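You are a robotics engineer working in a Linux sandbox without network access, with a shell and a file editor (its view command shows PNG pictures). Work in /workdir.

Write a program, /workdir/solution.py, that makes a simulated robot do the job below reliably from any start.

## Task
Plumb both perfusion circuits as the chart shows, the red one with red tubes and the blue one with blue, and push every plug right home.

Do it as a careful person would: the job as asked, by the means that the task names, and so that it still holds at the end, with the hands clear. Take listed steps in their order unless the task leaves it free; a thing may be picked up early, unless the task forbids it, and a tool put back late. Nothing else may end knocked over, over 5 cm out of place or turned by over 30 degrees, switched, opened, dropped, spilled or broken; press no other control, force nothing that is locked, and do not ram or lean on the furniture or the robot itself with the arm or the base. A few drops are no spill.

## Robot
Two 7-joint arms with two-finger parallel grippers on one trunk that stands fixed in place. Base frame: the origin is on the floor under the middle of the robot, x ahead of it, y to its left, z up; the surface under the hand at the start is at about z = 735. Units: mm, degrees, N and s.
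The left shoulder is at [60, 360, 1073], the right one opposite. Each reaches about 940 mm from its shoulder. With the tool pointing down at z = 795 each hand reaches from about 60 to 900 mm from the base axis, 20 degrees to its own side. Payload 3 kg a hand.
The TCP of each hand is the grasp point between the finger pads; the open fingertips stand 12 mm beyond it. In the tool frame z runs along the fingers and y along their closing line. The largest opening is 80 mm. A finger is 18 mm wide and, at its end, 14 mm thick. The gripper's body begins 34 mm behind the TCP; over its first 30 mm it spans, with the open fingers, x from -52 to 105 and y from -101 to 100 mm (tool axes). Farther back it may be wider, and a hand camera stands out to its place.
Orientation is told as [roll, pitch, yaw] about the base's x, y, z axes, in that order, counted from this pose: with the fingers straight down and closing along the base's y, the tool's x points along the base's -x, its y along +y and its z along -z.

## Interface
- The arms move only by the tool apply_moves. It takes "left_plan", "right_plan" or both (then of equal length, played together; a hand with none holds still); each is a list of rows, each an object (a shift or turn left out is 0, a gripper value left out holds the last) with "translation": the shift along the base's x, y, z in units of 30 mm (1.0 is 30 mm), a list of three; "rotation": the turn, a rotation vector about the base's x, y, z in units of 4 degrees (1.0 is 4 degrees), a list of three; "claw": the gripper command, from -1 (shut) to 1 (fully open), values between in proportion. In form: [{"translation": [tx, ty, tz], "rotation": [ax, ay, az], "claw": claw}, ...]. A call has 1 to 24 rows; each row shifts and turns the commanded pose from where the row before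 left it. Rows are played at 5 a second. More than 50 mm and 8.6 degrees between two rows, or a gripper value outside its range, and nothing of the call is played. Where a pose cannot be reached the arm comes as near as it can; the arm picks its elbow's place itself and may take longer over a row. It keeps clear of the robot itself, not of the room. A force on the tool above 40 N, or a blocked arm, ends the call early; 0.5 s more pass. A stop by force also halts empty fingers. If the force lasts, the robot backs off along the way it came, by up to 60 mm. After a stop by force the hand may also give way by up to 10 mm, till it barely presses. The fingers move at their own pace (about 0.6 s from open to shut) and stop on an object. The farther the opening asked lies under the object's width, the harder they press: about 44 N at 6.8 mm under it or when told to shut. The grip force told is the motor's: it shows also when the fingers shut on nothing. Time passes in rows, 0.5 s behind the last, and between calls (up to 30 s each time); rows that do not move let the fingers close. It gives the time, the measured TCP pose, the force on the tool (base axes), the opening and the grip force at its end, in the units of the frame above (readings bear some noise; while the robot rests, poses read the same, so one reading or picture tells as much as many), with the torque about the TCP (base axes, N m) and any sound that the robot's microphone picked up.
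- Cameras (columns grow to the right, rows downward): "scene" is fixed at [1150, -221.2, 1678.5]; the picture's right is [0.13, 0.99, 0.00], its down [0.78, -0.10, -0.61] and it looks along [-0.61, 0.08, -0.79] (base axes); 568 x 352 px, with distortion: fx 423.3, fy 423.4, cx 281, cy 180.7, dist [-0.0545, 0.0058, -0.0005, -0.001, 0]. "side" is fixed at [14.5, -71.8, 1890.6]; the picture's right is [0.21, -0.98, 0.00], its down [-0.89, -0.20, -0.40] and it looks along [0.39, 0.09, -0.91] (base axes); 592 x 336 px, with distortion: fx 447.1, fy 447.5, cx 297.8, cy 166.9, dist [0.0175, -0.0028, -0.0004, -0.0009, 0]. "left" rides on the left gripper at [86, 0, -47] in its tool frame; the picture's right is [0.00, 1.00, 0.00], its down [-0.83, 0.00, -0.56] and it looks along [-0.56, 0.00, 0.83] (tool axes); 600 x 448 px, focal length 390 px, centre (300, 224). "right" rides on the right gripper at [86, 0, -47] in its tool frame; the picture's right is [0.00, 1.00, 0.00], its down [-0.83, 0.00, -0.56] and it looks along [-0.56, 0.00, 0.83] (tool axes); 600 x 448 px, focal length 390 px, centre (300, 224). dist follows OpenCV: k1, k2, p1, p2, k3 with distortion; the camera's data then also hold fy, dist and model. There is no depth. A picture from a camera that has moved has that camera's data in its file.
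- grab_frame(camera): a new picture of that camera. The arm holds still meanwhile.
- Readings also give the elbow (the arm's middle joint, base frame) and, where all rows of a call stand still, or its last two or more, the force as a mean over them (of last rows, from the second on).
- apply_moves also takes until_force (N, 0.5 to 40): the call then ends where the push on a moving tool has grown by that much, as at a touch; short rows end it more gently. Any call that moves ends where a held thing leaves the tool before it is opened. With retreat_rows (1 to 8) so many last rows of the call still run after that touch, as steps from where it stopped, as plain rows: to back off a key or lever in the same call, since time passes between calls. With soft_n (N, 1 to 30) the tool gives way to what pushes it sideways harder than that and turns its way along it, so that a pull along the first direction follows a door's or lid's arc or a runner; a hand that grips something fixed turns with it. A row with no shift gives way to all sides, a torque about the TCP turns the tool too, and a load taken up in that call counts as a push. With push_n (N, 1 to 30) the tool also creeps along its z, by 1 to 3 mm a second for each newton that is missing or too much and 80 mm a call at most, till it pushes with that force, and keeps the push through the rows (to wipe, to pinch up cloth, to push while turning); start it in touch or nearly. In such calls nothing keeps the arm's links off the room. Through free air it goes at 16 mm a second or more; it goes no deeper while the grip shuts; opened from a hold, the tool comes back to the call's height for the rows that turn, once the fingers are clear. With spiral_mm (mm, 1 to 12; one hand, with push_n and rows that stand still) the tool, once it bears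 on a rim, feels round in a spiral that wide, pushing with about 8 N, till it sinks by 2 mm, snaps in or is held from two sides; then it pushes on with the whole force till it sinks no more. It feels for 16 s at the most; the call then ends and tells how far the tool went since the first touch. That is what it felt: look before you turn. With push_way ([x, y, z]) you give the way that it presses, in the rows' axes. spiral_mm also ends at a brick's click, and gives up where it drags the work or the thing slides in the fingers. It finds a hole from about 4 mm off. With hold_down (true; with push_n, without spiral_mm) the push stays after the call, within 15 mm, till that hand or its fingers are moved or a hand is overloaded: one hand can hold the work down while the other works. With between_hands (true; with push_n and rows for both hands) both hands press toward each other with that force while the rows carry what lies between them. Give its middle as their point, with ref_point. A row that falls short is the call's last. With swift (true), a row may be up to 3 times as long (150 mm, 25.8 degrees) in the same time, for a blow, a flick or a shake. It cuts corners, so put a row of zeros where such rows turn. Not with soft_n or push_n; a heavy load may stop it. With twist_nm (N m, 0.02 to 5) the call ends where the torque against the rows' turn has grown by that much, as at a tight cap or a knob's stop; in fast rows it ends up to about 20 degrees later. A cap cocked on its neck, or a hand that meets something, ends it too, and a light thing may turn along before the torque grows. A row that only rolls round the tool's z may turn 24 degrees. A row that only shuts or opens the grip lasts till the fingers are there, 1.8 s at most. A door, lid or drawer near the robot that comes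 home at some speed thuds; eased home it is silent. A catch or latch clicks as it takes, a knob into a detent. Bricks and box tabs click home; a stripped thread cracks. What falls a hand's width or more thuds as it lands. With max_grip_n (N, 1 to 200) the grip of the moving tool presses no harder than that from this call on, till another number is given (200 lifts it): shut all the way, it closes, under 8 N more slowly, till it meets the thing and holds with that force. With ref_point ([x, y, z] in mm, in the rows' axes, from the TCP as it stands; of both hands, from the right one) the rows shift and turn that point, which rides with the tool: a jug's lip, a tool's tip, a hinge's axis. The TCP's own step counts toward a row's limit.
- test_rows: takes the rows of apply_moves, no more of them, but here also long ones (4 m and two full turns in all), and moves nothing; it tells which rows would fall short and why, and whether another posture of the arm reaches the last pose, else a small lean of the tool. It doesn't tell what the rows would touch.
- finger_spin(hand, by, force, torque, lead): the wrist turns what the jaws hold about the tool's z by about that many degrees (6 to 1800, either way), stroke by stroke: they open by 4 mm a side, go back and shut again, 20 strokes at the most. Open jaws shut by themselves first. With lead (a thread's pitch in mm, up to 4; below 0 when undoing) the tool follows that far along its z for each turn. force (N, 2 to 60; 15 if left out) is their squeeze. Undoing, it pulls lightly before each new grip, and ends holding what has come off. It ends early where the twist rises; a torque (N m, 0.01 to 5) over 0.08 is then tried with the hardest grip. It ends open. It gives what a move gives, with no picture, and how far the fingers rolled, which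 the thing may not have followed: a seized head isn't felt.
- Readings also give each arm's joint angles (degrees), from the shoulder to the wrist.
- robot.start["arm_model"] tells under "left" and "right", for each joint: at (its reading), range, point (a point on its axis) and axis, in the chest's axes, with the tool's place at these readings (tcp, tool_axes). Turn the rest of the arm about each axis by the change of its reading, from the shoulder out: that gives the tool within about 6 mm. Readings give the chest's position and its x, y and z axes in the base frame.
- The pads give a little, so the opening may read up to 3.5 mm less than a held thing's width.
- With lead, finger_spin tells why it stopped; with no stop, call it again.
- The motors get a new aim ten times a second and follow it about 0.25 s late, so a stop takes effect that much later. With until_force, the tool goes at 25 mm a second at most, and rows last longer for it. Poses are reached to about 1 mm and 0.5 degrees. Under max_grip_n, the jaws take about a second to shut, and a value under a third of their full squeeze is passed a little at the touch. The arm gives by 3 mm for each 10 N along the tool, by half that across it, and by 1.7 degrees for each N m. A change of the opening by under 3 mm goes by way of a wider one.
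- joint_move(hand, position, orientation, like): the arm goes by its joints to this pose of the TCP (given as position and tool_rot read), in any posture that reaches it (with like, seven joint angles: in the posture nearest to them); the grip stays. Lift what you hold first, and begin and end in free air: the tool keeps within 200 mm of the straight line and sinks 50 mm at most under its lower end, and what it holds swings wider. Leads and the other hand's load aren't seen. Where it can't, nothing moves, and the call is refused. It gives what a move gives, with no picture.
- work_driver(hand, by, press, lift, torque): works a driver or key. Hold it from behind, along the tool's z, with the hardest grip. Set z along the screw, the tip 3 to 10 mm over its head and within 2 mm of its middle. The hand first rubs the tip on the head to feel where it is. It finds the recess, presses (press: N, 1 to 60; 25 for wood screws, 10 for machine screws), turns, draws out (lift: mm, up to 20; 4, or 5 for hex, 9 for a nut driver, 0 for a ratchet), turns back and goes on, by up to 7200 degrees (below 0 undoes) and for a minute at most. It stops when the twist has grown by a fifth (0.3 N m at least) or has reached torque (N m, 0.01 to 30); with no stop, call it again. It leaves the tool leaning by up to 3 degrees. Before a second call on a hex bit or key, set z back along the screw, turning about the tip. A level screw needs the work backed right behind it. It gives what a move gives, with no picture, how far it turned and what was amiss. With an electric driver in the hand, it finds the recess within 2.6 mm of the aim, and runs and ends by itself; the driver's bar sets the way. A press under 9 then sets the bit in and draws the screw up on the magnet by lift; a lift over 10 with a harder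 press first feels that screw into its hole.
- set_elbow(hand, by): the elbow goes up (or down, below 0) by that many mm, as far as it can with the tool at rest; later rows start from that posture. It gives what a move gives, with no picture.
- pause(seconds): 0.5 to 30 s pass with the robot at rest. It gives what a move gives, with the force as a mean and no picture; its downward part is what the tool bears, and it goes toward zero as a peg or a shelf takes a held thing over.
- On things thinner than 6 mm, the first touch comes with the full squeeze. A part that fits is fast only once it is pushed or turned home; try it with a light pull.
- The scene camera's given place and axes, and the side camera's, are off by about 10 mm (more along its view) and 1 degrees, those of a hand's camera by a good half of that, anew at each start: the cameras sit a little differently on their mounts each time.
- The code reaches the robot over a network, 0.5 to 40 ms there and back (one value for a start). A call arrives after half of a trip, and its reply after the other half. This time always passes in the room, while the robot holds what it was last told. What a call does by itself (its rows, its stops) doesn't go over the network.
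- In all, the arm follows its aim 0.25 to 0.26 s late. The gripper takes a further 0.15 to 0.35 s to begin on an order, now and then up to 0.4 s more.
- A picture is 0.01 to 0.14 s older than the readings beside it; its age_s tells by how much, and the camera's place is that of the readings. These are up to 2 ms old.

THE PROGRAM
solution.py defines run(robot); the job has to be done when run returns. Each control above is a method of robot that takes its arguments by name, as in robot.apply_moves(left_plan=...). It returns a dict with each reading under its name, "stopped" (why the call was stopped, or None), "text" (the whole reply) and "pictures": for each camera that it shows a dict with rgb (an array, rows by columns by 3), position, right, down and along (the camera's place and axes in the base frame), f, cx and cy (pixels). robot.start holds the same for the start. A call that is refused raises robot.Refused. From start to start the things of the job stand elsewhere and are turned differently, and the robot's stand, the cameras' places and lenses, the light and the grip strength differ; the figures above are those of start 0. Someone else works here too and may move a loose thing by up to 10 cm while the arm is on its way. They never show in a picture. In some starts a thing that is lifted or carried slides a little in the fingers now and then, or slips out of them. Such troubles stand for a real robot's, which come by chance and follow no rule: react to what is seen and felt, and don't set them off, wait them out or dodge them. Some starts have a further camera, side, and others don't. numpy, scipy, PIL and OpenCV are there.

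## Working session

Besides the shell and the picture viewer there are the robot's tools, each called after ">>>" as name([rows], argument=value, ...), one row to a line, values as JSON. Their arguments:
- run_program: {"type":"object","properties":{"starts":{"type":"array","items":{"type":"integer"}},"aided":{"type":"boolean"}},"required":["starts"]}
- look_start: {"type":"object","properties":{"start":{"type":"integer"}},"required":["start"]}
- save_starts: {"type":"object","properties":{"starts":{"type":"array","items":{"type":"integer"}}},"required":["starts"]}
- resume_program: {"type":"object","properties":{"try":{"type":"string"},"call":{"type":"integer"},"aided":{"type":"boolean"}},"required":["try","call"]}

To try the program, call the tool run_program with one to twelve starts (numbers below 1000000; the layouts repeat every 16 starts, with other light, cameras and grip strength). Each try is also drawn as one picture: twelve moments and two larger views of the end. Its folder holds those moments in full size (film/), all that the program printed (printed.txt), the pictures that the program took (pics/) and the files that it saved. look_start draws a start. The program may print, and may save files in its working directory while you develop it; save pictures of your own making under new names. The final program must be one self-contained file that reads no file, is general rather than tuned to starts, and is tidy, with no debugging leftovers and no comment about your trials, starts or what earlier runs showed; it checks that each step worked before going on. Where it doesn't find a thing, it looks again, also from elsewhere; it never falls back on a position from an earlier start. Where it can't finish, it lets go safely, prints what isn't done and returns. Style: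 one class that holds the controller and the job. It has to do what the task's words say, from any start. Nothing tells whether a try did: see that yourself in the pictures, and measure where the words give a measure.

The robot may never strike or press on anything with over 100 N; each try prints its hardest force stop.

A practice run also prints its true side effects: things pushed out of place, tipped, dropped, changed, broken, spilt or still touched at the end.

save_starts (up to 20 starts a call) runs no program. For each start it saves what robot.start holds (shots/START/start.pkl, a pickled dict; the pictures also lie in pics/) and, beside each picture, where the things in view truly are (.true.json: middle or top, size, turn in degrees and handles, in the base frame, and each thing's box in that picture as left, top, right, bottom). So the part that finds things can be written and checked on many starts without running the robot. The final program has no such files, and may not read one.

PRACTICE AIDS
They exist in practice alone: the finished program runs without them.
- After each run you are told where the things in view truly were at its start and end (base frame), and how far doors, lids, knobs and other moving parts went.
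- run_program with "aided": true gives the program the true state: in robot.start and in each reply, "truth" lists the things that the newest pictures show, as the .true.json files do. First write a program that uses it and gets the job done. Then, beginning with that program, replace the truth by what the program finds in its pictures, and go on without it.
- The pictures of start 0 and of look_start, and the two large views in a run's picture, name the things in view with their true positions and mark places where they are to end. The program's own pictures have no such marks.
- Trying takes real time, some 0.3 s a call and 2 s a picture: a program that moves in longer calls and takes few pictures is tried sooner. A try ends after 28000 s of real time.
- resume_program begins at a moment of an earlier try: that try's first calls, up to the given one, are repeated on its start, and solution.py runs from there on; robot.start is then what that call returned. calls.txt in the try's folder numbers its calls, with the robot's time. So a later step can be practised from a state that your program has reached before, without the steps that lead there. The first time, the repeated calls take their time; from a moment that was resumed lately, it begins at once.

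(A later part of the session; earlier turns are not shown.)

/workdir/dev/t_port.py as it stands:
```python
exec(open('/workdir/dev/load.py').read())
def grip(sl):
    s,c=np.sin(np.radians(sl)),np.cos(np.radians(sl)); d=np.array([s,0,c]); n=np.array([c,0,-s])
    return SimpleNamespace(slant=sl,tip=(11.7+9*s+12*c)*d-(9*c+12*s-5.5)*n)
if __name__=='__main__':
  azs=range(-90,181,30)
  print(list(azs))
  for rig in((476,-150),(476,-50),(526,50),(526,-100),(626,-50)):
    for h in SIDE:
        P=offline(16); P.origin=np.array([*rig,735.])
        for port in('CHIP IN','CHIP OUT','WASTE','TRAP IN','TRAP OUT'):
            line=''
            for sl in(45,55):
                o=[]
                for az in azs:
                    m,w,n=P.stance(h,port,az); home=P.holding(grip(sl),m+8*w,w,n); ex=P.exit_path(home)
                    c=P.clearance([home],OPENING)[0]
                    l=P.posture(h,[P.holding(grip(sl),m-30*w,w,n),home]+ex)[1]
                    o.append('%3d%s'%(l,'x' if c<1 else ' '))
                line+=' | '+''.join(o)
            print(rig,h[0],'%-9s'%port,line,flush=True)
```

```bash
cd /workdir; cat src/p2_see.py src/p3_plug.py
```

```text
    # ------------------------------------------------------------------ pictures

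    def view(self, camera, picture):
        """A picture with its brightness and with how red and how blue each pixel is."""
        rgb = picture["rgb"].astype(np.float32) + 6
        if camera not in self.balance:
            grey = np.median((rgb / rgb.mean(2, keepdims=True))[rgb.min(2) > 60], axis=0)
            self.balance[camera] = (1 / grey).astype(np.float32)
        r, g, b = (rgb * self.balance[camera]).transpose(2, 0, 1)
        tint = {"red": np.clip((0.85 - np.maximum(g, b) / r) / 0.38, 0, 1),
                "blue": np.clip((0.85 - r / b) / 0.35, 0, 1) * (b > g)}
        return SimpleNamespace(
            camera=camera, value=rgb.max(2), tint=tint, coloured=np.maximum(*tint.values()),
            eye=np.array(picture["position"], float),
            axes=np.stack([picture["right"], picture["down"], picture["along"]], 1),
            f=picture["f"], centre=np.array([picture["cx"], picture["cy"]]),
            k1=picture["dist"][0] if "dist" in picture else 0.0)

    def optics(self, view):
        """Where the camera truly was, and its axes."""
        mount = self.mount.get(view.camera, np.zeros(6))
        return view.eye + view.axes @ mount[:3], view.axes @ Rotation.from_rotvec(mount[3:]).as_matrix()

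    def project(self, view, points):
        eye, axes = self.optics(view)
        q = (points - eye) @ axes
        xy = q[..., :2] / np.maximum(q[..., 2:], 1.0)
        if view.k1:
            xy = xy * (1 + view.k1 * np.minimum((xy ** 2).sum(-1, keepdims=True), 1))
        return xy * view.f + view.centre

    def sample(self, view, image, points):
        pixel = self.project(view, points)
        return map_coordinates(image, [pixel[..., 1], pixel[..., 0]], order=1)

    def in_frame(self, view, points, border=6):
        x, y = np.moveaxis(self.project(view, points), -1, 0)
        return (x > border) & (x < view.value.shape[1] - border) & (y > border) & (y < FINGER_ROW)

    # ------------------------------------------------------------------ the rig

    def match_rig(self, views):
        """Places the rig roughly, by its coloured caps, pump heads, traps and chip holders."""
        marks = [(u + 12 * np.cos(a), v + 12 * np.sin(a), 87)
                 for u, v in ((109, 185), (-21, 185), (122, 65)) for a in np.arange(6) * np.pi / 3]
        marks += [(u, v, 50) for u in (-42, -22) for v in (22, 42, 62, 82)]
        marks += [(-134, v, 21) for v in (80, 100, 120, 140, 156)]

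        def best(xs, ys, yaws, blur):
            grid = np.array(list(product(xs, ys, yaws)), float)
            turns = Rotation.from_rotvec(np.radians(grid[:, 2:]) * UP).as_matrix()
            score = 0
            for hand, view in product(SIDE, views):
                points = np.einsum("nij,mj->nmi", turns, np.array(marks) * [1, SIDE[hand], 1])
                points += np.c_[grid[:, :2], np.full(len(grid), TABLE)][:, None]
                tint = cv2.GaussianBlur(view.tint[COLOUR[hand]], (0, 0), blur * view.f / 500)
                score = score + self.sample(view, tint, points).mean(1)
            return grid[np.argmax(score)]

        x, y, yaw = best(range(350, 800, 15), range(-350, 351, 15), range(-30, 31, 6), 5)
        x, y, yaw = best(x + np.arange(-15, 16, 3), y + np.arange(-15, 16, 3), yaw + np.arange(-6, 7), 2)
        self.origin = np.array([x, y, TABLE])
        self.turn = Rotation.from_rotvec(np.radians(yaw) * UP).as_matrix()

    def port_patch(self, view, key, reach):
        """The face round a port, seen square on: its points, brightness and likeness to a dark hole."""
        mouth, way = self.port(*key)
        if not self.in_frame(view, mouth) or self.unit(mouth - self.optics(view)[0]) @ way < 0.4:
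            return None
        steps = np.arange(-reach - 6, reach + 6.1, 0.5)
        across = self.turn[:, 1]
        points = mouth + steps[:, None, None] * across + steps[None, :, None] * np.cross(way, across)
        value = self.sample(view, view.value, points)
        smooth = cv2.GaussianBlur(value, (0, 0), 1.6)
        ring = np.min([np.roll(smooth, (round(9 * np.cos(a)), round(9 * np.sin(a))), (0, 1))
                       for a in np.arange(12) * np.pi / 6], axis=0)
        hole = np.clip(1 - (smooth + 10) / (ring + 10), 0, 1)
        return points, value, np.pad(hole[12:-12, 12:-12], 12)

    def sight_ports(self, view, reach):
        """The pixels of the open ports that lie within reach (mm) of where they are expected."""
        patches = {key: self.port_patch(view, key, reach) for key in self.port_offset
                   if reach < 10 or not key[1].startswith("PUMP")}
        patches = {key: patch for key, patch in patches.items() if patch}
        if not patches:
            return []
        votes = sum(maximum_filter(np.minimum(hole, 0.4), 13) for _, _, hole in patches.values())
        rows, columns = np.indices(votes.shape)
        i, j = np.unravel_index(np.argmax(cv2.GaussianBlur(votes, (0, 0), 3)), votes.shape)
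        agreed = np.hypot(rows - i, columns - j) < 14
        sightings = []
        for key, (points, value, hole) in patches.items():
            i, j = np.unravel_index(np.argmax(hole * agreed), hole.shape)
            if hole[i, j] < 0.2:
                continue
            for _ in range(3):
                disc = np.hypot(rows - i, columns - j) < 8
                low, high = value[disc].min(), np.percentile(value[disc], 75)
                weight = np.clip((high - value) / (high - low + 1) - 0.35, 0, 0.3) * disc + 1e-9
                i, j = np.average(rows, weights=weight), np.average(columns, weights=weight)
            sightings.append((view, key, self.project(view, np.average(points.reshape(-1, 3), 0, weight.ravel()))))
        return sightings

    def adjust(self, sightings, port_slack):
        """Fits the rig's pose, the ports and both camera mounts; returns each sighting's miss in pixels."""
        keys = list(self.port_offset)
        groups = {}
        for view, key, pixel in sightings:
            groups.setdefault(id(view), (view, [], []))
            groups[id(view)][1].append(key)
            groups[id(view)][2].append(pixel)
        slack = np.r_[1e3, 1e3, 1, 1, 0.01, np.tile([8, 8, 15, 0.02, 0.02, 0.02], 2), [port_slack] * 3 * len(keys)]

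        def misses(x):
            self.origin = x[:3] + TABLE * UP
            self.turn = Rotation.from_rotvec(x[3] * UP).as_matrix()
            self.size = 1 + x[4]
            self.mount = dict(zip(SIDE, x[5:17].reshape(2, 6)))
            self.port_offset = dict(zip(keys, x[17:].reshape(-1, 3)))
            mouths = {key: self.port(*key)[0] for key in keys}
            return np.concatenate([self.project(view, np.array([mouths[key] for key in seen])) - pixels
                                   for view, seen, pixels in groups.values()])

        start = np.r_[self.origin - TABLE * UP, Rotation.from_matrix(self.turn).as_rotvec()[2], self.size - 1,
                      np.ravel(list(self.mount.values())), np.zeros(3 * len(keys))]
        fit = least_squares(lambda x: np.r_[misses(x).ravel() / 0.3, x / slack], start,
                            loss="soft_l1", x_scale=np.minimum(slack, 5), max_nfev=25)
        return np.linalg.norm(misses(fit.x), axis=1)

    def calibrate(self, views):
        """Measures the ports and the camera mounts; True if every port was seen and all agrees."""
        for reach, port_slack in ((28, 0.05), (7, 0.05), (3, 0.15)):
            sightings = [s for view in views for s in self.sight_ports(view, reach)]
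            if len(sightings) < 20:
                return False
            good = [s for s, miss in zip(sightings, self.adjust(sightings, port_slack)) if miss < 1]
        return (len(good) > 0.7 * len(sightings) and {key for _, key, _ in good} == set(self.port_offset)
                and all(sum(view.camera == hand for view, _, _ in good) >= 14 for hand in SIDE))

    # ------------------------------------------------------------------ plugs in pictures

    @staticmethod
    def plug_probes():
        """Pairs of points just inside and outside the coloured outline of a plug.

        Each row: along the axis, across it, round an end's rim as seen from behind and from ahead,
        a step toward the tip in the picture, and a weight that is positive where colour is due.
        """
        probes = []
        for step, inside in product((0.7, 2.2), (1, -1)):
            for side in (1, -1):
                probes += [(t, side * (BODY_RADIUS - inside * step), 0, 0, 0, inside) for t in (-9, -5, 0, 5, 9)]
                probes.append((BODY_HALF, side * 4.4, 4.8, 4.0, -inside * step, 1.5 * inside))
                probes.append((-BODY_HALF, side * 4.8, -1.0, -4.4, inside * step, inside))
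                probes.append((-23, side * (2.0 - inside * step), 0, 0, 0, inside))
            probes.append((BODY_HALF, 0, 6.5, -2.0, -inside * step, 1.5 * inside))
            probes.append((-BODY_HALF, 0, 3.5, -6.5, inside * step, 3 * inside))
            probes.append((-19, 0, 2.0, -2.5, -inside * step, 3 * inside))
        return np.array(probes)

    def plug_likeness(self, view, colour, centres, axes):
        """How well plugs with these body centres and axes match the picture, from -1 to 1."""
        along, across, rim_behind, rim_ahead, step, weight = self.probes.T[:, :, None]
        ray = self.unit(centres - self.optics(view)[0])
        side = self.unit(np.cross(ray, axes))
        from_behind = (ray * axes).sum(1)[:, None, None] > 0
        rim = np.where(from_behind, rim_behind, -rim_ahead)
        points = (centres[:, None] + along * axes[:, None] + across * side[:, None]
                  + rim * np.cross(side, axes)[:, None] + step * np.cross(side, ray)[:, None])
        tint = self.sample(view, view.tint[colour], points)
        return (2 * tint - 1) @ weight[:, 0] / np.abs(weight).sum()

    def climb(self, score, start, spread, rounds=10):
        """Maximises a batched score by sampling ever closer round the best guesses."""
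        mean, scatter = np.array(start, float), np.diag(spread)
        for _ in range(rounds):
            tries = mean + self.rng.normal(size=(160, len(scatter))) @ scatter
            tries[0] = mean
            best = tries[np.argsort(score(tries))[-20:]]
            scatter = (best - mean) / np.sqrt(len(best))
            mean = best.mean(0)
        return mean

    def fit_plug(self, views, colour, centre, axis=None):
        """The plug that best fits the pictures near this guess, or None if under two of them show the place."""
        views = [view for view in views if self.in_frame(view, centre, 18)]
        if len(views) < 2:
            return None

        def score(x):
            centres, axes = x[:, :3], self.unit(x[:, 3:])
            spine = centres[:, None] + np.array([[-7], [7], [TIP_AHEAD]]) * axes[:, None]
            sunk = np.maximum([6.3, 6.3, 1] - self.rig_distance(spine), 0).max(1)
            return np.mean([self.plug_likeness(view, colour, centres, axes) for view in views], 0) - 0.08 * sunk

        if axis is None:
            axes = self.unit(self.rng.normal(size=(1500, 3)) * [1, 1, 0.5] - 0.2 * UP)
            tries = np.c_[centre + axes * self.rng.normal(0, 2.5, (len(axes), 1)), axes]
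            tries = tries[np.argsort(-score(tries))]
            starts = [tries[0], tries[np.argmax(tries[:, 3:] @ tries[0, 3:] < 0.3)]]
        else:
            starts = [np.r_[centre, axis]]
        found = np.array([self.climb(score, x, [2, 2, 2, 0.2, 0.2, 0.3], 6) for x in starts])
        x = found[np.argmax(score(found))]
        x = self.climb(score, np.r_[x[:3], self.unit(x[3:])], [0.7, 0.7, 1, 0.08, 0.08, 0.15], 8)
        centre, axis = x[:3], self.unit(x[3:])
        fits = [self.plug_likeness(view, colour, centre[None], axis[None])[0] for view in views]
        return SimpleNamespace(centre=centre, axis=axis, tip=centre + TIP_AHEAD * axis,
                               fit=sorted(fits)[-2], last_fit=fits[-1])

    def find_plugs(self, views, colour):
        """All plugs of this colour that show in at least two of the pictures."""
        thickness = []
        for view in views:
            mask = cv2.morphologyEx((view.tint[colour] > 0.5).astype(np.uint8), cv2.MORPH_CLOSE, np.ones((2, 2)))
            thickness.append(cv2.GaussianBlur(cv2.distanceTransform(mask, cv2.DIST_L2, 5), (0, 0), 1.5))

        def bodylike(view, depth_map, points):
            radius = self.sample(view, depth_map, points) * ((points - view.eye) @ view.axes[:, 2]) / view.f
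            return np.clip(1 - np.abs(radius - 6.3) / 4.5, 0, 1)

        seeds = []
        heights = TABLE + np.arange(3, 110, 1.5)
        for view, depth_map in zip(views, thickness):
            eye, axes = self.optics(view)
            peaks = (depth_map >= maximum_filter(depth_map, 9)) & (depth_map > 2.5)
            for y, x in np.argwhere(peaks[:FINGER_ROW]):
                ray = axes @ np.r_[([x, y] - view.centre) / view.f, 1]
                if ray[2] > -0.2:
                    continue
                points = eye + ((heights - eye[2]) / ray[2])[:, None] * ray
                likeness = np.sort([bodylike(*pair, points) for pair in zip(views, thickness)], axis=0)
                merit = likeness.sum(0) * (likeness[-2] > 0.45) * (self.rig_distance(points) > 3.5)
                tops = (merit > 0) & (merit >= maximum_filter(merit, 13))
                seeds += zip(merit[tops], points[tops])
        plugs, tried = [], []
        for _, point in sorted(seeds, key=lambda seed: -seed[0]):
            if len(tried) >= 60 or any(np.linalg.norm(point - other) < 6 for other in tried):
                continue
            tried.append(point)
            plug = self.fit_plug(views, colour, point)
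            if plug and plug.fit > 0.42 and self.rig_distance(plug.centre) > 3.5:
                plugs.append(plug)
                tried.append(plug.centre)
        plugs.sort(key=lambda plug: -plug.fit)
        return [plug for i, plug in enumerate(plugs)
                if all(np.linalg.norm(plug.centre - other.centre) > 11 for other in plugs[:i])]

    def rig_distance(self, points):
        """Signed distance to the table, the rig's plate and the parts on it."""
        u, v, z = np.moveaxis((points - self.origin) @ self.turn, -1, 0)
        v = np.abs(v)

        def solid(outside, top):
            above = z - top
            return np.hypot(np.maximum(outside, 0), np.maximum(above, 0)) + np.minimum(np.maximum(outside, above), 0)

        distance = z
        for u0, u1, v0, v1, top in BLOCKS:
            distance = np.minimum(distance, solid(np.max([u0 - u, u - u1, v0 - v, v - v1], axis=0), top))
        for u0, v0, radius, top in DRUMS:
            distance = np.minimum(distance, solid(np.hypot(u - u0, v - v0) - radius, top))
        return distance
```

```bash
cd /workdir; cat src/p4_plan.py src/p5_job.py
```

```text
    # ------------------------------------------------------------------ planning

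    def grasps(self, plug, views, slants):
        """The poses in which the fingers can close on a plug's body without touching the room, with their costs.

        The hand may be rolled about the plug, or askew to it so that the fingers turn it as they close.
        """
        top = UP - 0.1 * self.turn[:, 0]
        top = self.unit(top - plug.axis * (top @ plug.axis))
        twists = [(0, 0)] + [(sign * roll, sign * skew) for sign in (1, -1)
                             for roll, skew in ((12, 0), (30, 0), (55, 0), (85, 0), (0, 15), (0, 30))]
        options = []
        for slant, (roll, skew) in product(slants, twists):
            grasp = self.grasp(plug, self.spin(plug.axis, roll) @ top, slant, skew)
            if grasp:
                across = grasp.pose[1][:, 1]
                beside = np.array([plug.centre + t * grasp.axis + sign * (y + abs(skew) / 5) * across
                                   for t, y, sign in product(range(-15, 4, 3), range(10, 27, 2), (1, -1))])
                clutter = np.median([self.sample(view, view.coloured, beside) for view in views], 0).mean()
                grasp.cost += abs(slant - 46) / 5 + abs(roll) / 10 + abs(skew) / 2 + 100 * clutter
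                options.append(grasp)
        return options

    def grasp(self, plug, side, slant, skew):
        """The deepest free grasp of a plug with the camera on that side of it, or None."""
        side = self.unit(side - plug.axis * (side @ plug.axis))
        axis = self.spin(side, skew) @ plug.axis
        turn, tip = self.tool_axes(axis, side, slant), plug.centre + TIP_AHEAD * axis
        sin, cos = np.sin(np.radians(slant)), np.cos(np.radians(slant))
        bites = np.arange(9, 3, -0.5)
        places = tip - (NOZZLE + 3.7 + 9 * sin + 12 * cos) * axis + (9 * abs(cos) + 12 * sin - bites)[:, None] * side
        poses, opening = [(place, turn) for place in places], OPENING + abs(skew) / 2.5
        free = np.minimum(self.clearance(poses, opening), self.clearance(poses, 12)) > 0.7
        if not free.any():
            return None
        return SimpleNamespace(plug=plug, tip=tip, axis=axis, side=side, slant=slant, skew=skew, opening=opening,
                               pose=poses[np.argmax(free)], cost=2 * max(5 - bites[np.argmax(free)], 0))

    @staticmethod
    def grip_at(grasp, pose):
        """Where the plug lies in the tool once the fingers have closed in this pose and centred it."""
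        axis = grasp.axis @ pose[1]
        return SimpleNamespace(tip=(grasp.tip - pose[0]) @ pose[1] * [1, 0, 1],
                               slant=np.degrees(np.arctan2(axis[0], axis[2])))

    def holding(self, grip, tip, axis, side):
        """The pose that brings the held plug to this place and axis."""
        turn = self.tool_axes(axis, side, grip.slant)
        return tip - turn @ grip.tip, turn

    def stance(self, hand, port, degrees):
        """A port's mouth, the way into it and the side of it on which the camera is to be."""
        mouth, way = self.port(hand, port)
        if port.startswith("PUMP"):
            return mouth, way, self.spin(way, SIDE[hand] * degrees) @ UP
        return mouth, way, self.heading(hand, degrees)

    def exit_path(self, hand, pose, righting=35):
        """From a pose at a plug back along the fingers, then up into free air, more upright and off the shoulder."""
        place, turn = pose
        back = place - 55 * turn[:, 2]
        reach = (back - self.model[hand]["point"][0]) * [1, 1, 0]
        foot = back + max(NEAREST_ALOFT - np.linalg.norm(reach), 0) * self.unit(reach)
        upright = self.spin(np.cross(turn[:, 2], -UP), righting) @ turn
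        poses = [(foot + height * UP, upright) for height in range(45, 260, 15)]
        free = self.clearance(poses, OPENING, aloft=True)
        return [(back, turn), (back + 25 * UP, turn), poses[np.argmax(free > min(15, free.max() - 5))]]

    def lifting(self, grasp, pitch):
        """Peels a tube off the table, tipping the plug up so that whatever lies across the tube slides off."""
        place, turn = grasp.pose
        ahead = self.unit(grasp.plug.axis * [1, 1, 0])
        top = CARRY_HEIGHT - place[2]
        return [(place + share * top * UP - back * ahead, self.spin(np.cross(ahead, UP), tip * pitch) @ turn)
                for share, back, tip in ((0.12, 5, 0.1), (0.45, 55, 0.7), (0.8, 120, 1), (1, 130, 1))]

    def lowering(self, hand, stance, grip, tail):
        """Brings a tube's first plug down before its port, so that the free end comes to lie on that heading.

        The tube trails behind the hand, which turns to its stance only once the table holds the free end.
        """
        mouth, way, side = stance
        if way[2] < -0.5:
            facing, stops = side, ((95, 280, 45, 1), (95, 100, 45, 1), (70, 70, 30, 0.7), (35, 50, 20, 0.3), (0, 30, 0, 0))
        else:
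            facing, stops = way, ((84, 290, 0, 1), (84, 50, 0, 1), (45, 30, 0, 0.5), (22, 8, 0, 0))
        out = self.heading(hand, tail)
        yaw = np.angle(complex(*-out[:2]) / complex(*facing[:2]), deg=True)
        poses = []
        for away, height, tilt, share in stops:
            lean = self.spin(np.cross(UP, out), tilt) @ self.spin(UP, share * yaw)
            poses.append(self.holding(grip, mouth + away * out + height * UP, lean @ way, lean @ side))
        return poses + [self.holding(grip, mouth - HOVER * way, way, side)]

    def arches(self, hand, anchor, stance, grip, start):
        """Ever higher paths that swing a tube's second plug round the seated end to its port, with the tube slack."""
        mouth, way, side = stance
        root, end = self.tube_root(hand, anchor), self.holding(grip, mouth - 30 * way, way, side)
        collar = grip.tip - PLUG_LENGTH * np.array([np.sin(np.radians(grip.slant)), 0, np.cos(np.radians(grip.slant))])
        first, last = (place + turn @ collar - root for place, turn in (start, end))
        flat_first, flat_last = complex(*first[:2]), complex(*last[:2])
        yaw = np.angle(complex(*end[1][:2, 1]) / complex(*start[1][:2, 1]), deg=True)
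        pitch = Rotation.from_matrix(self.spin(UP, -yaw) @ end[1] @ start[1].T).as_rotvec(degrees=True)
        share = np.linspace(0, 1, 13)[1:]
        left, turned = (1 - share) ** 2, share ** 2 * (3 - 2 * share)
        radius = abs(flat_last) + left * (abs(flat_first) - abs(flat_last))
        flat = radius * np.exp(1j * (np.angle(flat_first) + turned * np.angle(flat_last / flat_first)))
        turns = [self.spin(UP, part * yaw) @ self.spin(pitch, part) @ start[1] for part in turned]
        for rise in (35, 55, 80):
            height = last[2] + left * (first[2] - last[2]) + rise * np.sin(np.pi * share ** 0.7)
            if np.hypot(radius, height).max() < max(TUBE_LENGTH - 15, np.linalg.norm(first)):
                poses = [(root + at - turn @ collar, turn) for at, turn in zip(np.c_[flat.real, flat.imag, height], turns)]
                yield poses + [self.holding(grip, mouth - HOVER * way, way, side)]

    def tube_root(self, hand, port):
        """Where the tube leaves the plug that is seated in this port."""
        mouth, way = self.port(hand, port)
        return mouth - (PLUG_LENGTH - NOZZLE) * way

    def carrying(self, hand, stance, grip, paths, margin=0):
        """The first of these paths to a port that is free, with the way in and out again; else None."""
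        mouth, way, side = stance
        home = self.holding(grip, mouth + NOZZLE * way, way, side)
        leaving = [home] + self.exit_path(hand, home)[:2]
        if self.clearance([home] + self.subdivide(leaving, 10), OPENING).min() < 1 + margin:
            return None
        for path in paths:
            steps = self.subdivide(path, 15)
            tips = np.array([place + turn @ grip.tip for place, turn in steps])
            if self.clearance(steps, 12).min() > 3 + margin and self.room_distance(tips).min() > 6 + margin:
                return SimpleNamespace(stance=stance, path=path, leaving=leaving)
        return None

    @staticmethod
    def choose(options, assess):
        """Assesses (cost, option) pairs, cheapest first; gives the plan with the best leeway for its cost, or None."""
        best = None
        for cost, option in sorted(options, key=lambda pair: pair[0])[:150]:
            if best and best.merit > ENOUGH_LEEWAY - cost - 2:
                break
            plan = assess(*option)
            if plan and plan.leeway > 1.5:
                plan.merit = min(plan.leeway, ENOUGH_LEEWAY) - cost
                best = plan if best is None or plan.merit > best.merit else best
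        return best

    def taking(self, hand, grasp, onward, guided=(), after=()):
        """The plan to come down to a grasp and go on along a path, or None if the way down is not free."""
        approach = self.exit_path(hand, grasp.pose)[::-1] + [grasp.pose]
        if self.clearance(self.subdivide(approach, 15), grasp.opening).min() < 0.5:
            return None
        arm = self.posture(hand, approach + onward, guided, after)
        return arm and SimpleNamespace(**vars(arm), grasp=grasp, approach=approach)

    def plan_lift(self, hand, grasps):
        """The best of these grasps for lifting a loose tube, or None."""
        def assess(grasp, pitch):
            lift = self.lifting(grasp, pitch)
            free = self.clearance(self.subdivide([grasp.pose] + lift, 15), 12).min() > 1
            plan = self.taking(hand, grasp, lift) if free else None
            return plan and SimpleNamespace(**vars(plan), pitch=pitch)

        return self.choose([(grasp.cost + (45 - pitch) / 10, (grasp, pitch))
                            for grasp, pitch in product(grasps, (45, 25, 0))], assess)

    def plan_lowering(self, hand, port, grip):
        """The best way to bring a tube's first plug from aloft to its port, or None."""
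        def assess(degrees, tail):
            stance = self.stance(hand, port, degrees)
            route = self.carrying(hand, stance, grip, [self.lowering(hand, stance, grip, tail)])
            arm = route and self.posture(hand, route.path[:1], route.path[1:], route.leaving)
            return arm and SimpleNamespace(**vars(arm), **vars(route))

        return self.choose([(i + j, (degrees, tail)) for (i, degrees), (j, tail)
                            in product(enumerate(STANCES[port]), enumerate(TAILS[port]))], assess)

    def plan_arch(self, hand, port, anchor, grasps):
        """The best of these grasps from which the arm can bring a tube's second plug to its port, or None."""
        def assess(grasp, degrees):
            stance = self.stance(hand, port, degrees)
            grip = self.grip_at(grasp, grasp.pose)
            route = self.carrying(hand, stance, grip, self.arches(hand, anchor, stance, grip, grasp.pose))
            plan = route and self.taking(hand, grasp, route.path[:1], route.path[1:], route.leaving)
            return plan and SimpleNamespace(**vars(plan), **vars(route))

        return self.choose([(grasp.cost + 1.5 * i, (grasp, degrees))
                            for grasp, (i, degrees) in product(grasps, enumerate(STANCES[port]))], assess)

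    # ------------------------------------------------------------------ looking about

    def look(self, camera):
        time.sleep(0.3)
        return self.view(camera, self.act("grab_frame", camera=camera)["pictures"][camera])

    def look_from(self, hand, outlooks, count=None):
        """Pictures from the first few of these outlooks (place on the rig, distance, heading, tilt) in reach."""
        self.park(OTHER[hand])
        views = []
        for uvz, distance, heading, tilt in outlooks:
            turn = self.tool_axes(-UP, self.heading(hand, heading), tilt - CAMERA_TILT)
            pose = self.place(hand, uvz) - turn @ (distance * CAMERA_ALONG + CAMERA_AT), turn
            if len(views) != count and self.clearance([pose], 80, aloft=True)[0] > 0 and self.go(hand, pose):
                views.append(self.look(hand))
        return views

    def park(self, hand):
        rest = np.array([330, self.origin[1] + 400 * SIDE[hand], 1130]), TOOL_DOWN
        if np.linalg.norm(self.pose(hand)[0] - rest[0]) > 30 and not self.go(hand, rest):
            raise RuntimeError(f"the {hand} arm cannot make room")

    def survey(self):
        """Finds the rig and measures its ports and the hand cameras."""
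        for hand, side in SIDE.items():
            place, turn = self.pose(hand)
            self.follow(hand, [(place + 90 * UP, turn)])
            self.go(hand, (np.array([400.0, 340 * side - 40, 1130]), self.spin(np.eye(3)[0], -20 * side) @ TOOL_DOWN))
        overview = [self.look(camera) for camera in ("scene", *SIDE)]
        self.match_rig(overview)
        views = []
        for outlooks in RIG_OUTLOOKS:
            for hand in SIDE:
                views += self.look_from(hand, outlooks)
            if self.calibrate(views):
                return
            self.match_rig(overview + views)
        raise RuntimeError("the rig's ports were not found")

    def free_plugs(self, hand, views):
        """The plugs of this hand's colour in the pictures that are not seated."""
        seats = [mouth - BODY_HALF * way for mouth, way in (self.port(*key) for key in self.seated)]
        return [plug for plug in self.find_plugs(views, COLOUR[hand])
                if all(np.linalg.norm(plug.centre - seat) > 15 for seat in seats)]

    def tube_fit(self, hand, views, anchor, plug):
        """How much of a tube between the plug in that port and this plug shows in the pictures, from 0 to 1."""
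        root, way = self.tube_root(hand, anchor), self.port(hand, anchor)[1]
        collar = plug.tip - PLUG_LENGTH * plug.axis
        if np.linalg.norm(collar - root) > TUBE_LENGTH + 8:
            return 0.0
        t = np.linspace(0, 1, 36)[:, None]
        basis = [1, 5, 10, 10, 5, 1] * t ** np.arange(6) * (1 - t) ** np.arange(5, -1, -1)
        gaps = [cv2.distanceTransform((view.tint[COLOUR[hand]] < 0.35).astype(np.uint8), cv2.DIST_L2, 3)
                for view in views]
        leads = np.array([root, root - 44 * way, collar - 44 * plug.axis, collar])

        def trace(x):
            ends = np.tile(leads, (len(x), 1, 1))
            curves = basis @ np.concatenate([ends[:, :2], x.reshape(-1, 2, 3), ends[:, 2:]], 1)
            seen = np.array([self.in_frame(view, curves) for view in views])
            misses = np.array([self.sample(view, gap, curves) for view, gap in zip(views, gaps)])
            return curves, seen, misses

        def score(x):
            curves, seen, misses = trace(x)
            length = np.linalg.norm(np.diff(curves, axis=1), axis=2).sum(1)
            return -np.where(seen, np.sqrt(np.minimum(misses, 30) + 1), 1.5).mean((0, 2)) - abs(length - TUBE_LENGTH) / 80

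        start = (np.array([[2, 1], [1, 2]]) @ leads[1:3] / 3).ravel()
        tries = np.array([self.climb(score, start, [spread] * 6, 14) for spread in (15, 30, 50, 70)])
        _, seen, misses = trace(tries[np.argmax(score(tries))][None])
        return float(((seen & (misses < 2.5)).sum(0) >= np.maximum(seen.sum(0) * 0.6, 1)).mean())

    def find_tail(self, hand, anchor):
        """The free plug of the tube that is seated in that port, in a list, and the pictures that show it."""
        expected = self.tube_root(hand, anchor) + self.heading(hand, TAILS[anchor][0]) * (190 if "PUMP" in anchor else 140)
        u, v, _ = self.local(hand, expected)
        views = self.look_from(hand, [((u, v, 25), 290, heading, tilt) for heading, tilt in
                                      ((90, 28), (-60, 22), (170, 15), (20, 25), (130, 30))], 3)
        plugs = self.free_plugs(hand, views)
        fits = [self.tube_fit(hand, views, anchor, plug) for plug in plugs]
        return [plugs[np.argmax(fits)]] if plugs and max(fits) > 0.75 else [], views

    def find_loose(self, hand):
        """The plugs of tubes that lie loose, and the pictures that show them."""
        views = self.look_from(hand, TABLE_OUTLOOKS)
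        anchors = [port for link in LINKS for port in link if sum((hand, end) in self.seated for end in link) == 1
                   and (hand, port) in self.seated]
        return [plug for plug in self.free_plugs(hand, views) if plug.fit > 0.5
                and all(self.tube_fit(hand, views, anchor, plug) < 0.75 for anchor in anchors)], views

    # ------------------------------------------------------------------ the job

    def move(self, hand, poses, **options):
        if not self.follow(hand, poses, **options):
            raise RuntimeError("the hand did not get where it was sent")

    def arrive(self, hand, pose, q):
        if not self.travel(hand, pose, q):
            raise RuntimeError("there is no free way for the arm")

    def lag(self, hand):
        return self.aim[hand][0] - self.pose(hand)[0]

    def pick(self, hand, plan, views):
        """Takes the plug after a close look at it; gives the grasp as it was made and the grip."""
        grasp = plan.grasp
        self.set_claw(hand, grasp.opening)
        self.arrive(hand, plan.approach[0], plan.q)
        self.move(hand, plan.approach[1:-1])
        plug = self.fit_plug(views + [self.look(hand)], COLOUR[hand], grasp.plug.centre, grasp.plug.axis)
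        if plug is None or plug.last_fit < 0.45 or np.linalg.norm(plug.tip - grasp.plug.tip) > 7:
            raise RuntimeError("the plug is not where it was seen")
        grasp = self.grasp(plug, grasp.side, grasp.slant, grasp.skew) or grasp
        place, turn = grasp.pose[0] + self.lag(hand), grasp.pose[1]
        self.move(hand, [(place - 22 * turn[:, 2], turn)])
        self.follow(hand, [(place, turn)], step=6, until_force=8)
        if np.linalg.norm(self.pose(hand)[0] - grasp.pose[0]) > 4.5:
            raise RuntimeError("something is in the fingers' way")
        if not 10 < self.set_claw(hand, 0) < 13.5:
            raise RuntimeError("the fingers did not close on one plug")
        grasp.pose = self.pose(hand)
        self.look(hand)
        return grasp, self.grip_at(grasp, grasp.pose)

    def insert(self, hand, stance, grip):
        """Feels the held plug into its port and pushes it home."""
        mouth, way, side = stance
        self.look(hand)
        for offset in (0, 4, -4):
            place, turn = self.holding(grip, mouth - 2.5 * way + offset * side, way, side)
            self.follow(hand, [(place + self.lag(hand), turn)], step=6, until_force=8)
            snaps = self.heard.count("snap")
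            self.act("apply_moves", **{hand + "_plan": [{}] * 3}, push_n=14, push_way=way.tolist(), spiral_mm=4)
            place, turn = self.aim[hand] = self.pose(hand)
            if self.heard.count("snap") > snaps:
                return
            self.move(hand, [(place - HOVER * way, turn)])
        raise RuntimeError("the plug did not go in")

    def let_go(self, hand):
        """Opens the fingers and withdraws by the way that the arm can best follow."""
        self.set_claw(hand, OPENING)
        paths = [self.exit_path(hand, self.pose(hand), righting) for righting in (35, 0)]
        self.follow(hand, max((self.reachable(hand, path) for path in paths),
                              key=lambda steps: min(steps[-1][0][2] - paths[0][-1][0][2], -1)))

    def seat_first(self, hand, port):
        """Seats a loose tube's plug in this port."""
        plugs, views = self.find_loose(hand)
        grasps = [grasp for plug in plugs for grasp in self.grasps(plug, views, SLANTS)]
        grips = {grasp.slant: self.grip_at(grasp, grasp.pose) for grasp in grasps}
        routes = cache(lambda slant: self.plan_lowering(hand, port, grips[slant]))
        plan = self.plan_lift(hand, grasps)
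        while plan and not routes(plan.grasp.slant):
            grasps = [grasp for grasp in grasps if grasp.slant != plan.grasp.slant]
            plan = self.plan_lift(hand, grasps)
        if plan is None:
            raise RuntimeError("no plug can be brought there")
        grasp, grip = self.pick(hand, plan, views)
        self.move(hand, self.lifting(grasp, plan.pitch), step=15)
        route = self.plan_lowering(hand, port, grip) or routes(grasp.slant)
        self.arrive(hand, route.path[0], route.q)
        for q, pose in route.waypoints:
            self.swing(hand, q, pose)
        self.insert(hand, route.stance, grip)

    def seat_second(self, hand, port, anchor):
        """Seats in this port the free end of the tube that is in the anchor port."""
        plugs, views = self.find_tail(hand, anchor)
        plan = self.plan_arch(hand, port, anchor, [grasp for plug in plugs for grasp in self.grasps(plug, views, SLANTS)])
        if plan is None:
            raise RuntimeError("no plug can be brought there")
        grasp, grip = self.pick(hand, plan, views)
        self.move(hand, plan.path[:1], step=18)
        for q, pose in plan.waypoints:
            self.swing(hand, q, pose)
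        self.insert(hand, plan.stance, grip)

    def seat(self, hand, port, anchor):
        if anchor:
            self.seat_second(hand, port, anchor)
        else:
            self.seat_first(hand, port)
        self.seated.add((hand, port))
        self.let_go(hand)

    def steps(self):
        """The ports in the order of their turn, each with its hand and the port at the other end of its tube."""
        for link in LINKS:
            ends = (link, link[::-1])
            if link[0] == "PUMP OUT":
                yield from ((hand, *end) for end in ends for hand in SIDE)
            else:
                yield from ((hand, *end) for hand in SIDE for end in ends)

    def plumb(self):
        self.survey()
        self.work()

    def work(self):
        for hand, port, other in self.steps():
            for _ in range(3):
                if (hand, port) in self.seated or (port not in TAILS and (hand, other) not in self.seated):
                    break
                try:
                    self.seat(hand, port, other if (hand, other) in self.seated else None)
                except RuntimeError as setback:
                    print(f"{COLOUR[hand]} {port}: {setback}")
                    self.let_go(hand)
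        for hand in SIDE:
            self.inspect(hand)
        for hand in SIDE:
            self.park(hand)

    def inspect(self, hand):
        return self.look_from(hand, RIG_OUTLOOKS[0] + RIG_OUTLOOKS[1])


def run(robot):
    Plumber(robot).plumb()
```

```bash
cd /workdir; cat dev/wrap.py dev/show.py dev/load.py dev/mont.py; cat dev/t_order.py; ls runs
```

```text
import pickle, os, sys, traceback
np.set_printoptions(precision=1, suppress=True, linewidth=220)
RESUME = None
class Dev(Plumber):
    def __init__(s, robot):
        s.f = open('dev.txt', 'w'); s.n = 0; s.pics = []; s.stack = []; s.extra = {}
        if RESUME:
            st = pickle.load(open(RESUME, 'rb')); s.__dict__.update(st); s.robot = robot; s.reading = robot.start
        else: Plumber.__init__(s, robot)
    def note(s, *a): print('[%d t%.0f]' % (s.n, s.reading['time']), *a, file=s.f, flush=True)
    def act(s, name, **kw):
        try: r = Plumber.act(s, name, **kw); s.n += 1
        except s.robot.Refused as e: s.note('REFUSED', name, str(e)[:300], s.angles(kw.get('hand', 'left')).round(), np.round(kw.get('like', 0))); raise
        if name == 'grab_frame':
            d = dict(r['pictures'][kw['camera']]); d.update(cam=kw['camera'], n=s.n, tag='/'.join(s.stack), truth=r.get('truth'), state={k: v for k, v in s.reading.items() if k not in ('pictures', 'truth', 'arm_model')}, seated=set(s.seated), **s.extra)
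            os.makedirs('log', exist_ok=True); pickle.dump(d, open('log/%04d.pkl' % s.n, 'wb')); s.truth = r.get('truth')
        else:
            ex = [l for l in r['text'].split('\n') if not l.startswith(('left_', 'right_', 'chest', 'time', 'stops so', 'truth', 'head pan')) and 'joints allow' not in l]
            if ex: s.note('   ', name, ex)
            if name == 'joint_move':
                e = np.abs(s.angles(kw['hand']) - kw['like']).max()
                if e > 12: s.note('    posture differs', s.angles(kw['hand']), np.array(kw['like']))
        return r
    def seat(s, hand, port, anchor):
        pickle.dump({k: v for k, v in s.__dict__.items() if k not in ('robot', 'f', 'reading', 'pics')}, open('state%04d.pkl' % s.n, 'wb'))
        s.note('=== seat', hand, port, anchor, 'cpu %.0f' % time.process_time()); s.extra = dict(step=(hand, port, anchor))
        try: return Plumber.seat(s, hand, port, anchor)
        except RuntimeError as e: s.note('!!! setback', e); raise
    def calibrate(s, views):
        r = Plumber.calibrate(s, views); s.note('cal', r, len(views), s.origin, s.size); return r
    def find_plugs(s, views, colour):
        r = Plumber.find_plugs(s, views, colour); h = 'left' if colour == 'red' else 'right'
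        s.note('  plugs', len(views), len(r)); s.note('#', ' '.join('%s%.2f' % (s.local(h, p.tip).round().astype(int), p.fit) for p in r)); return r
    def tube_fit(s, hand, views, anchor, plug):
        r = Plumber.tube_fit(s, hand, views, anchor, plug)
        if r: s.note('  tube', s.local(hand, plug.tip).round(), '%.2f/%.2f' % (r, plug.fit))
        return r
    def choose(s, options, assess):
        t = time.process_time(); b = Plumber.choose(options, assess); h = s.extra['step'][0]; d = ''
        if b and hasattr(b, 'grasp'): d = '%s sl%d sk%d c%.0f p%s' % (s.local(h, b.grasp.plug.tip).round(), b.grasp.slant, b.grasp.skew, b.grasp.cost, getattr(b, 'pitch', ''))
        if b and hasattr(b, 'stance'): d += ' st%.0f' % np.degrees(np.arctan2(b.stance[2][1] * SIDE[h], -b.stance[2][0] if b.stance[1][2] < -.5 else b.stance[2][2]))
        s.note('  plan %d %.0fs' % (len(options), time.process_time() - t), d, b and 'lee%.0f' % b.leeway); return b
    def pick(s, hand, plan, views):
        g, grip = Plumber.pick(s, hand, plan, views); s.extra['grip'] = grip
        s.note('  picked %.2f' % g.plug.last_fit, 'w', s.reading[hand + '_grip_width'], s.true_tip(hand, grip)); return g, grip
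    def true_tip(s, hand, grip):
        T = [np.array(t['centre']) for t in (getattr(s, 'truth', None) or []) if t['name'] == COLOUR[hand] + ' plug']
        if not T: return ''
        p, R = s.pose(hand); a = np.radians(grip.slant); d = np.array([np.sin(a), 0, np.cos(a)]); n = np.array([np.cos(a), 0, -np.sin(a)])
        e = (min(T, key=lambda c: np.linalg.norm(c - p)) - p) @ R + 15 * d - grip.tip
        return 'true %.1f %.1f' % (e @ d, e @ n) if np.linalg.norm(e) < 15 else ''
    def insert(s, hand, stance, grip):
        try: return Plumber.insert(s, hand, stance, grip)
        finally:
            p, R = s.pose(hand); e = p + R @ grip.tip - stance[0]
            s.note('  in %.1f %.1f %.1f' % (e @ stance[1], e @ stance[2], e @ R[:, 1]), 'w', s.reading[hand + '_grip_width'])
    def follow(s, hand, poses, **kw):
        r = Plumber.follow(s, hand, poses, **kw)
        if not r: s.note('    short', s.pose(hand)[0] - poses[-1][0], s.angles(hand).round(), s.reading[hand + '_force'])
        return r
def tagged(name):
    f = getattr(Dev, name)
    def g(s, *a, **k):
        s.stack.append(name)
        try: return f(s, *a, **k)
        finally: s.stack.pop()
    setattr(Dev, name, g)
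for name in ('survey', 'find_tail', 'find_loose', 'pick', 'insert', 'inspect'):
    if hasattr(Dev, name): tagged(name)
def run(robot):
    d = Dev(robot)
    try: d.work() if RESUME else d.plumb()
    except Exception: traceback.print_exc(file=d.f); traceback.print_exc()
    d.note('END', len(d.seated), 'cpu %.0f' % time.process_time()); print('seated', len(d.seated), 'calls', d.n)
import sys,re
for f in sys.argv[1:]:
    print('#####',f); out=''
    for l in open(f+'/dev.txt'):
        l=l.rstrip()
        if "'heard: snap', 'stopped in row 3" in l and 'it sank and bears' in l: continue
        if 'posture differs' in l or '] # ' in l: continue
        l=re.sub(r'array\(|\)|\(|\'|"','',l); l=re.sub(r'\s+',' ',l).replace('[ ','[').replace('., ',' ').replace('. ',' ').replace(', ',' ').replace('.]',']')
        l=l.replace("the force on the tool changed by as much as was asked; the commanded pose now lies on the row's line as far along as the tool got".replace("'",''),'FORCE')
        m=re.match(r'\[(\d+) t\d+\] (.*)',l)
        if not m: out+='\n'+l; continue
        if m[2].startswith('==='): out+='\n'+m[1]+' '+m[2][9:]
        else: out+=' |'+m[2][:230]
    print(out)
import sys,time,glob,pickle; sys.path.insert(0,'/workdir/dev')
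from data import *
SRC=''.join(open(f).read() for f in sorted(glob.glob('/workdir/src/p*.py')))
exec(SRC)
np.set_printoptions(precision=1,suppress=True,linewidth=200)
cal=pickle.load(open('/workdir/dev/cal.pkl','rb'))
ST0=pickle.load(open('/workdir/shots/0/start.pkl','rb'))
def offline(s):
    P=Plumber(SimpleNamespace(start=ST0)); P.origin,P.turn,P.mount,P.port_offset,P.balance,P.size=cal[s]; return P
def true_plugs(truth,colour):
    out=[]; tubes=[t for t in truth if t['name']==colour+' tube']
    for t in truth:
        if t['name']!=colour+' plug': continue
        c=np.array(t['centre']); tilt=np.radians(t['tilt']); a=np.radians(t['yaw']+90); hor=np.array([np.cos(a),np.sin(a),0])
        cs=np.concatenate([x['corners'] for x in tubes]); e=cs[np.argmin(np.abs(np.linalg.norm(cs-c,axis=1)-21)+np.abs(np.cross(cs-c,hor)[:,2]))]
        if hor@(c-e)<0: hor=-hor
        d=hor*np.sin(tilt)-UP*np.cos(tilt); out.append(SimpleNamespace(tip=c+15*d,axis=d,centre=c-4*d,fit=1))
    return out
def restore(run,n):
    f=max(x for x in glob.glob(f'/workdir/runs/{run}/state*.pkl') if int(x[-8:-4])<=n)
    P=Plumber(SimpleNamespace(start=ST0)); P.__dict__.update(pickle.load(open(f,'rb'))); return P
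def pic(run,n): return pickle.load(open(f'/workdir/runs/{run}/log/%04d.pkl'%n,'rb'))
import sys,pickle,glob,numpy as np,cv2
# mont.py run:n[+k] ... : montage of the logged pictures at or after call n
ims=[]
for a in sys.argv[1:]:
    run,n=a.split(':'); n,k=(n+'+1').split('+')[:2]
    fs=[f for f in sorted(glob.glob(f'/workdir/runs/{run}/log/*')) if int(f[-8:-4])>=int(n)][:int(k)]
    for f in fs:
        d=pickle.load(open(f,'rb')); im=np.zeros((448,600,3),np.uint8); r=d['rgb'][:448,:600]; im[:r.shape[0],:r.shape[1]]=r
        cv2.putText(im,f"{run[-7:]} {d['n']} {d['cam']} {d['tag']}",(4,14),0,0.5,(255,255,0),1); ims.append(im)
c=min(3,len(ims)); ims+=[ims[0]*0]*(-len(ims)%c)
cv2.imwrite('/workdir/v/m.png',np.vstack([np.hstack(ims[i:i+c]) for i in range(0,len(ims),c)])[...,::-1])
exec(open('/workdir/dev/t_port.py').read().split("if __name__")[0])
def tailplug(P,h,u,v,head,tilt=38):
    a=P.heading(h,head)*np.cos(np.radians(tilt))-UP*np.sin(np.radians(tilt)); tip=P.place(h,(u,v,1.3))
    return SimpleNamespace(tip=tip,axis=a,centre=tip-19*a)
def arch(P,h,port,anchor,plug,azs):
    g=P.grasp(plug,UP,45,0); out=''
    for az in azs:
        st=P.stance(h,port,az); gr=P.grip_at(g,g.pose); r=P.carrying(h,st,gr,P.arches(h,anchor,st,gr,g.pose))
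        p=r and P.taking(h,g,r.path[:1],r.path[1:],r.leaving)
        out+='  x' if r is None else '%3d'%(p.leeway if p else -1)
    return out
def lower(P,h,port,azs,tail,flat=False):
    out=''
    for az in azs:
        st=P.stance(h,port,az); path=P.lowering(h,st,grip(45),tail)
        if flat:
            m,w,n=st; o=P.heading(h,tail); yaw=np.angle(complex(*-o[:2])/complex(*n[:2]),deg=True)
            path=[P.holding(grip(45),m+a*o+z*UP,w,P.spin(UP,sh*yaw)@n) for a,z,sh in((85,230,1),(85,100,1),(60,70,1),(30,50,.5),(0,30,0),(0,12,0))]
        r=P.carrying(h,st,grip(45),[path]); a=r and P.posture(h,r.path[:1],r.path[1:],r.leaving)
        out+='  x' if r is None else '%3d'%(a.leeway if a else -1)
    return out
if __name__=='__main__':
 for rig in((477,-164),(501,-144),(477,-50),(529,48),(627,-92)):
    for h in SIDE:
        P=offline(16); P.origin=np.array([*rig,735.]); base={(k,p) for k in SIDE for p in('FEED','PUMP IN','PUMP OUT','TRAP IN')}
        P.seated=set(base); line='CHIP IN 1st'+lower(P,h,'CHIP IN',(-45,-60,-75),95)+' flat'+lower(P,h,'CHIP IN',(-45,-60,-75),95,True)
        P.seated.add((h,'CHIP IN')); line+=' TRAP OUT 2nd'+arch(P,h,'TRAP OUT','CHIP IN',tailplug(P,h,-90,275,98),(0,-12,-25,20))
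        P.seated.add((h,'TRAP OUT')); line+=' | WASTE 1st'+lower(P,h,'WASTE',(-90,-70,-50),90)+' flat'+lower(P,h,'WASTE',(-90,-70,-50),90,True)
        P.seated.add((h,'WASTE')); line+=' CHIP OUT 2nd'+arch(P,h,'CHIP OUT','WASTE',tailplug(P,h,-21,350,90,55),(70,60,45,20,0,-20,-33))
        print(rig,h[0],line,flush=True)
002_start0
003_start0
004_start0
005_start0
006_start0
007_start0
008_start0
009_start0
010_start16
010_start17
010_start18
010_start19
010_start20
010_start21
010_start22
010_start23
011_start24
011_start25
011_start26
011_start27
011_start28
011_start29
011_start30
011_start31
012_start32
012_start33
012_start35
013_start34
013_start36
013_start42
014_start34
015_start37
015_start38
015_start39
015_start40
015_start41
015_start43
```

```bash
cd /workdir; ls runs/013_start42 runs/013_start42/film | head -60; cat dev/t_port.py | head -30; cat dev/exp2.py | head -60; cat dev/rigs.json | head -c 1500
```

```text
runs/013_start42:
calls.txt
dev.txt
film
film.png
log
pics
printed.txt
solution.py
state0025.pkl
state0050.pkl
state0071.pkl
state0095.pkl
state0116.pkl
state0141.pkl
state0165.pkl
state0187.pkl
state0209.pkl
state0235.pkl
state0256.pkl
state0283.pkl
state0304.pkl
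state0326.pkl
state0350.pkl
state0370.pkl
state0396.pkl

runs/013_start42/film:
00_0s.png
01_21s.png
02_68s.png
03_94s.png
04_149s.png
05_212s.png
06_312s.png
07_416s.png
08_576s.png
09_720s.png
10_952s.png
11_1029s.png
exec(open('/workdir/dev/load.py').read())
def grip(sl):
    s,c=np.sin(np.radians(sl)),np.cos(np.radians(sl)); d=np.array([s,0,c]); n=np.array([c,0,-s])
    return SimpleNamespace(slant=sl,tip=(11.7+9*s+12*c)*d-(9*c+12*s-5.5)*n)
if __name__=='__main__':
  azs=range(-90,181,30)
  print(list(azs))
  for rig in((476,-150),(476,-50),(526,50),(526,-100),(626,-50)):
    for h in SIDE:
        P=offline(16); P.origin=np.array([*rig,735.])
        for port in('CHIP IN','CHIP OUT','WASTE','TRAP IN','TRAP OUT'):
            line=''
            for sl in(45,55):
                o=[]
                for az in azs:
                    m,w,n=P.stance(h,port,az); home=P.holding(grip(sl),m+8*w,w,n); ex=P.exit_path(home)
                    c=P.clearance([home],OPENING)[0]
                    l=P.posture(h,[P.holding(grip(sl),m-30*w,w,n),home]+ex)[1]
                    o.append('%3d%s'%(l,'x' if c<1 else ' '))
                line+=' | '+''.join(o)
            print(rig,h[0],'%-9s'%port,line,flush=True)
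def run(robot):
    s=Dev(robot); s.origin=np.array([475.4,-50,735.]); rng=np.random.default_rng(1)
    def jm(hand,q,tag):
        now=s.angles(hand); tcp,tool,_,_=s.chain(hand,np.linspace(now,q,21)); line=np.linspace(tcp[0],tcp[-1],21)
        rot=Rotation.from_matrix(tool[-1]@TOOL_DOWN).as_euler('xyz',degrees=True)
        info='%s %s -> %s stray %.0f sag %.0f xmin %.0f'%(tag,now.round().astype(int),np.round(q).astype(int),np.linalg.norm(tcp-line,axis=1).max(),tcp[:,2].min()-line[:,2].min(),tcp[:,0].min())
        try: s.act('joint_move',hand=hand,position=tcp[-1].tolist(),orientation=rot.tolist(),like=list(map(float,q))); s.aim[hand]=s.pose(hand); s.note('ok',info); return True
        except robot.Refused as e: s.note('REF',info,str(e)[:400]); return False
    s.park('right'); s.park('left'); hand='left'
    for i in range(14):
        port=('CHIP IN','TRAP OUT','CHIP OUT')[i%3]; m,w,n=s.stance(hand,port,-15)
        turn=s.tool_axes(w,n,(45,30,10)[i//3%3]); pose=(m+230*UP,turn)
        seeds=[0,0,0,120,0,60,-45]+rng.normal(size=(200,7))*[55,35,55,15,85,25,90]
        q,l=s.converge(hand,np.clip(seeds,*s.model[hand]['range'].T),pose,40,shy=1)
        good=np.where((l>3)&(np.abs(q[:,4])>90))[0]
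        if not len(good): continue
        goal=q[rng.choice(good)]; rest=s.angles(hand)
        for a,b in((rest,goal),(goal,rest)):
            tcp,tool,J,_=s.chain(hand,np.linspace(a,b,21))
            if s.clearance(zip(tcp,tool),80,aloft=True).min()<0 or s.arm_clearance(J).min()<0: s.note('skip'); break
            if not jm(hand,b,'whole'):
                for k in (1,2,3): jm(hand,a+(b-a)*k/3,'hop%d'%k)
{"0": [507.713107342214, -105.85521328639288, 0.00011595740033748578], "1": [624.6635565868371, -55.5047759591279, 0.00014151323540221623], "2": [503.52571480189755, -58.675365955728665, 0.00016045539977485105], "3": [529.4309386608365, 48.6378504769999, 0.00018693575387350667], "4": [560.7939848584954, -42.98017849413241, -8.825589417916688e-05], "5": [505.63168106481066, -57.509136383002854, 0.0003785119336535476], "6": [500.99667484600053, -143.9909376602538, 0.00011034146757680881], "7": [535.5523576012632, -73.98938204183287, -0.00016012124404555915], "8": [571.9131834557975, -47.395041041733535, 0.00014146724838261574], "9": [626.7977148376722, -92.46128865807734, 0.00014528861324555154], "10": [578.9064359533023, -6.608341003271793, 0.000755909419299112], "11": [477.5363784221844, -164.29292453521583, 5.104007631967183e-05], "12": [628.7334783866021, -38.60642246038108, 0.0002529160451870397], "13": [578.3715905255808, -68.88672533657171, 0.0001490891287976906], "14": [518.4089493055051, -35.62522877693507, 0.00046850864572126516], "15": [526.6052006390606, -145.77452993406658, 0.0003676522770137577]}
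```

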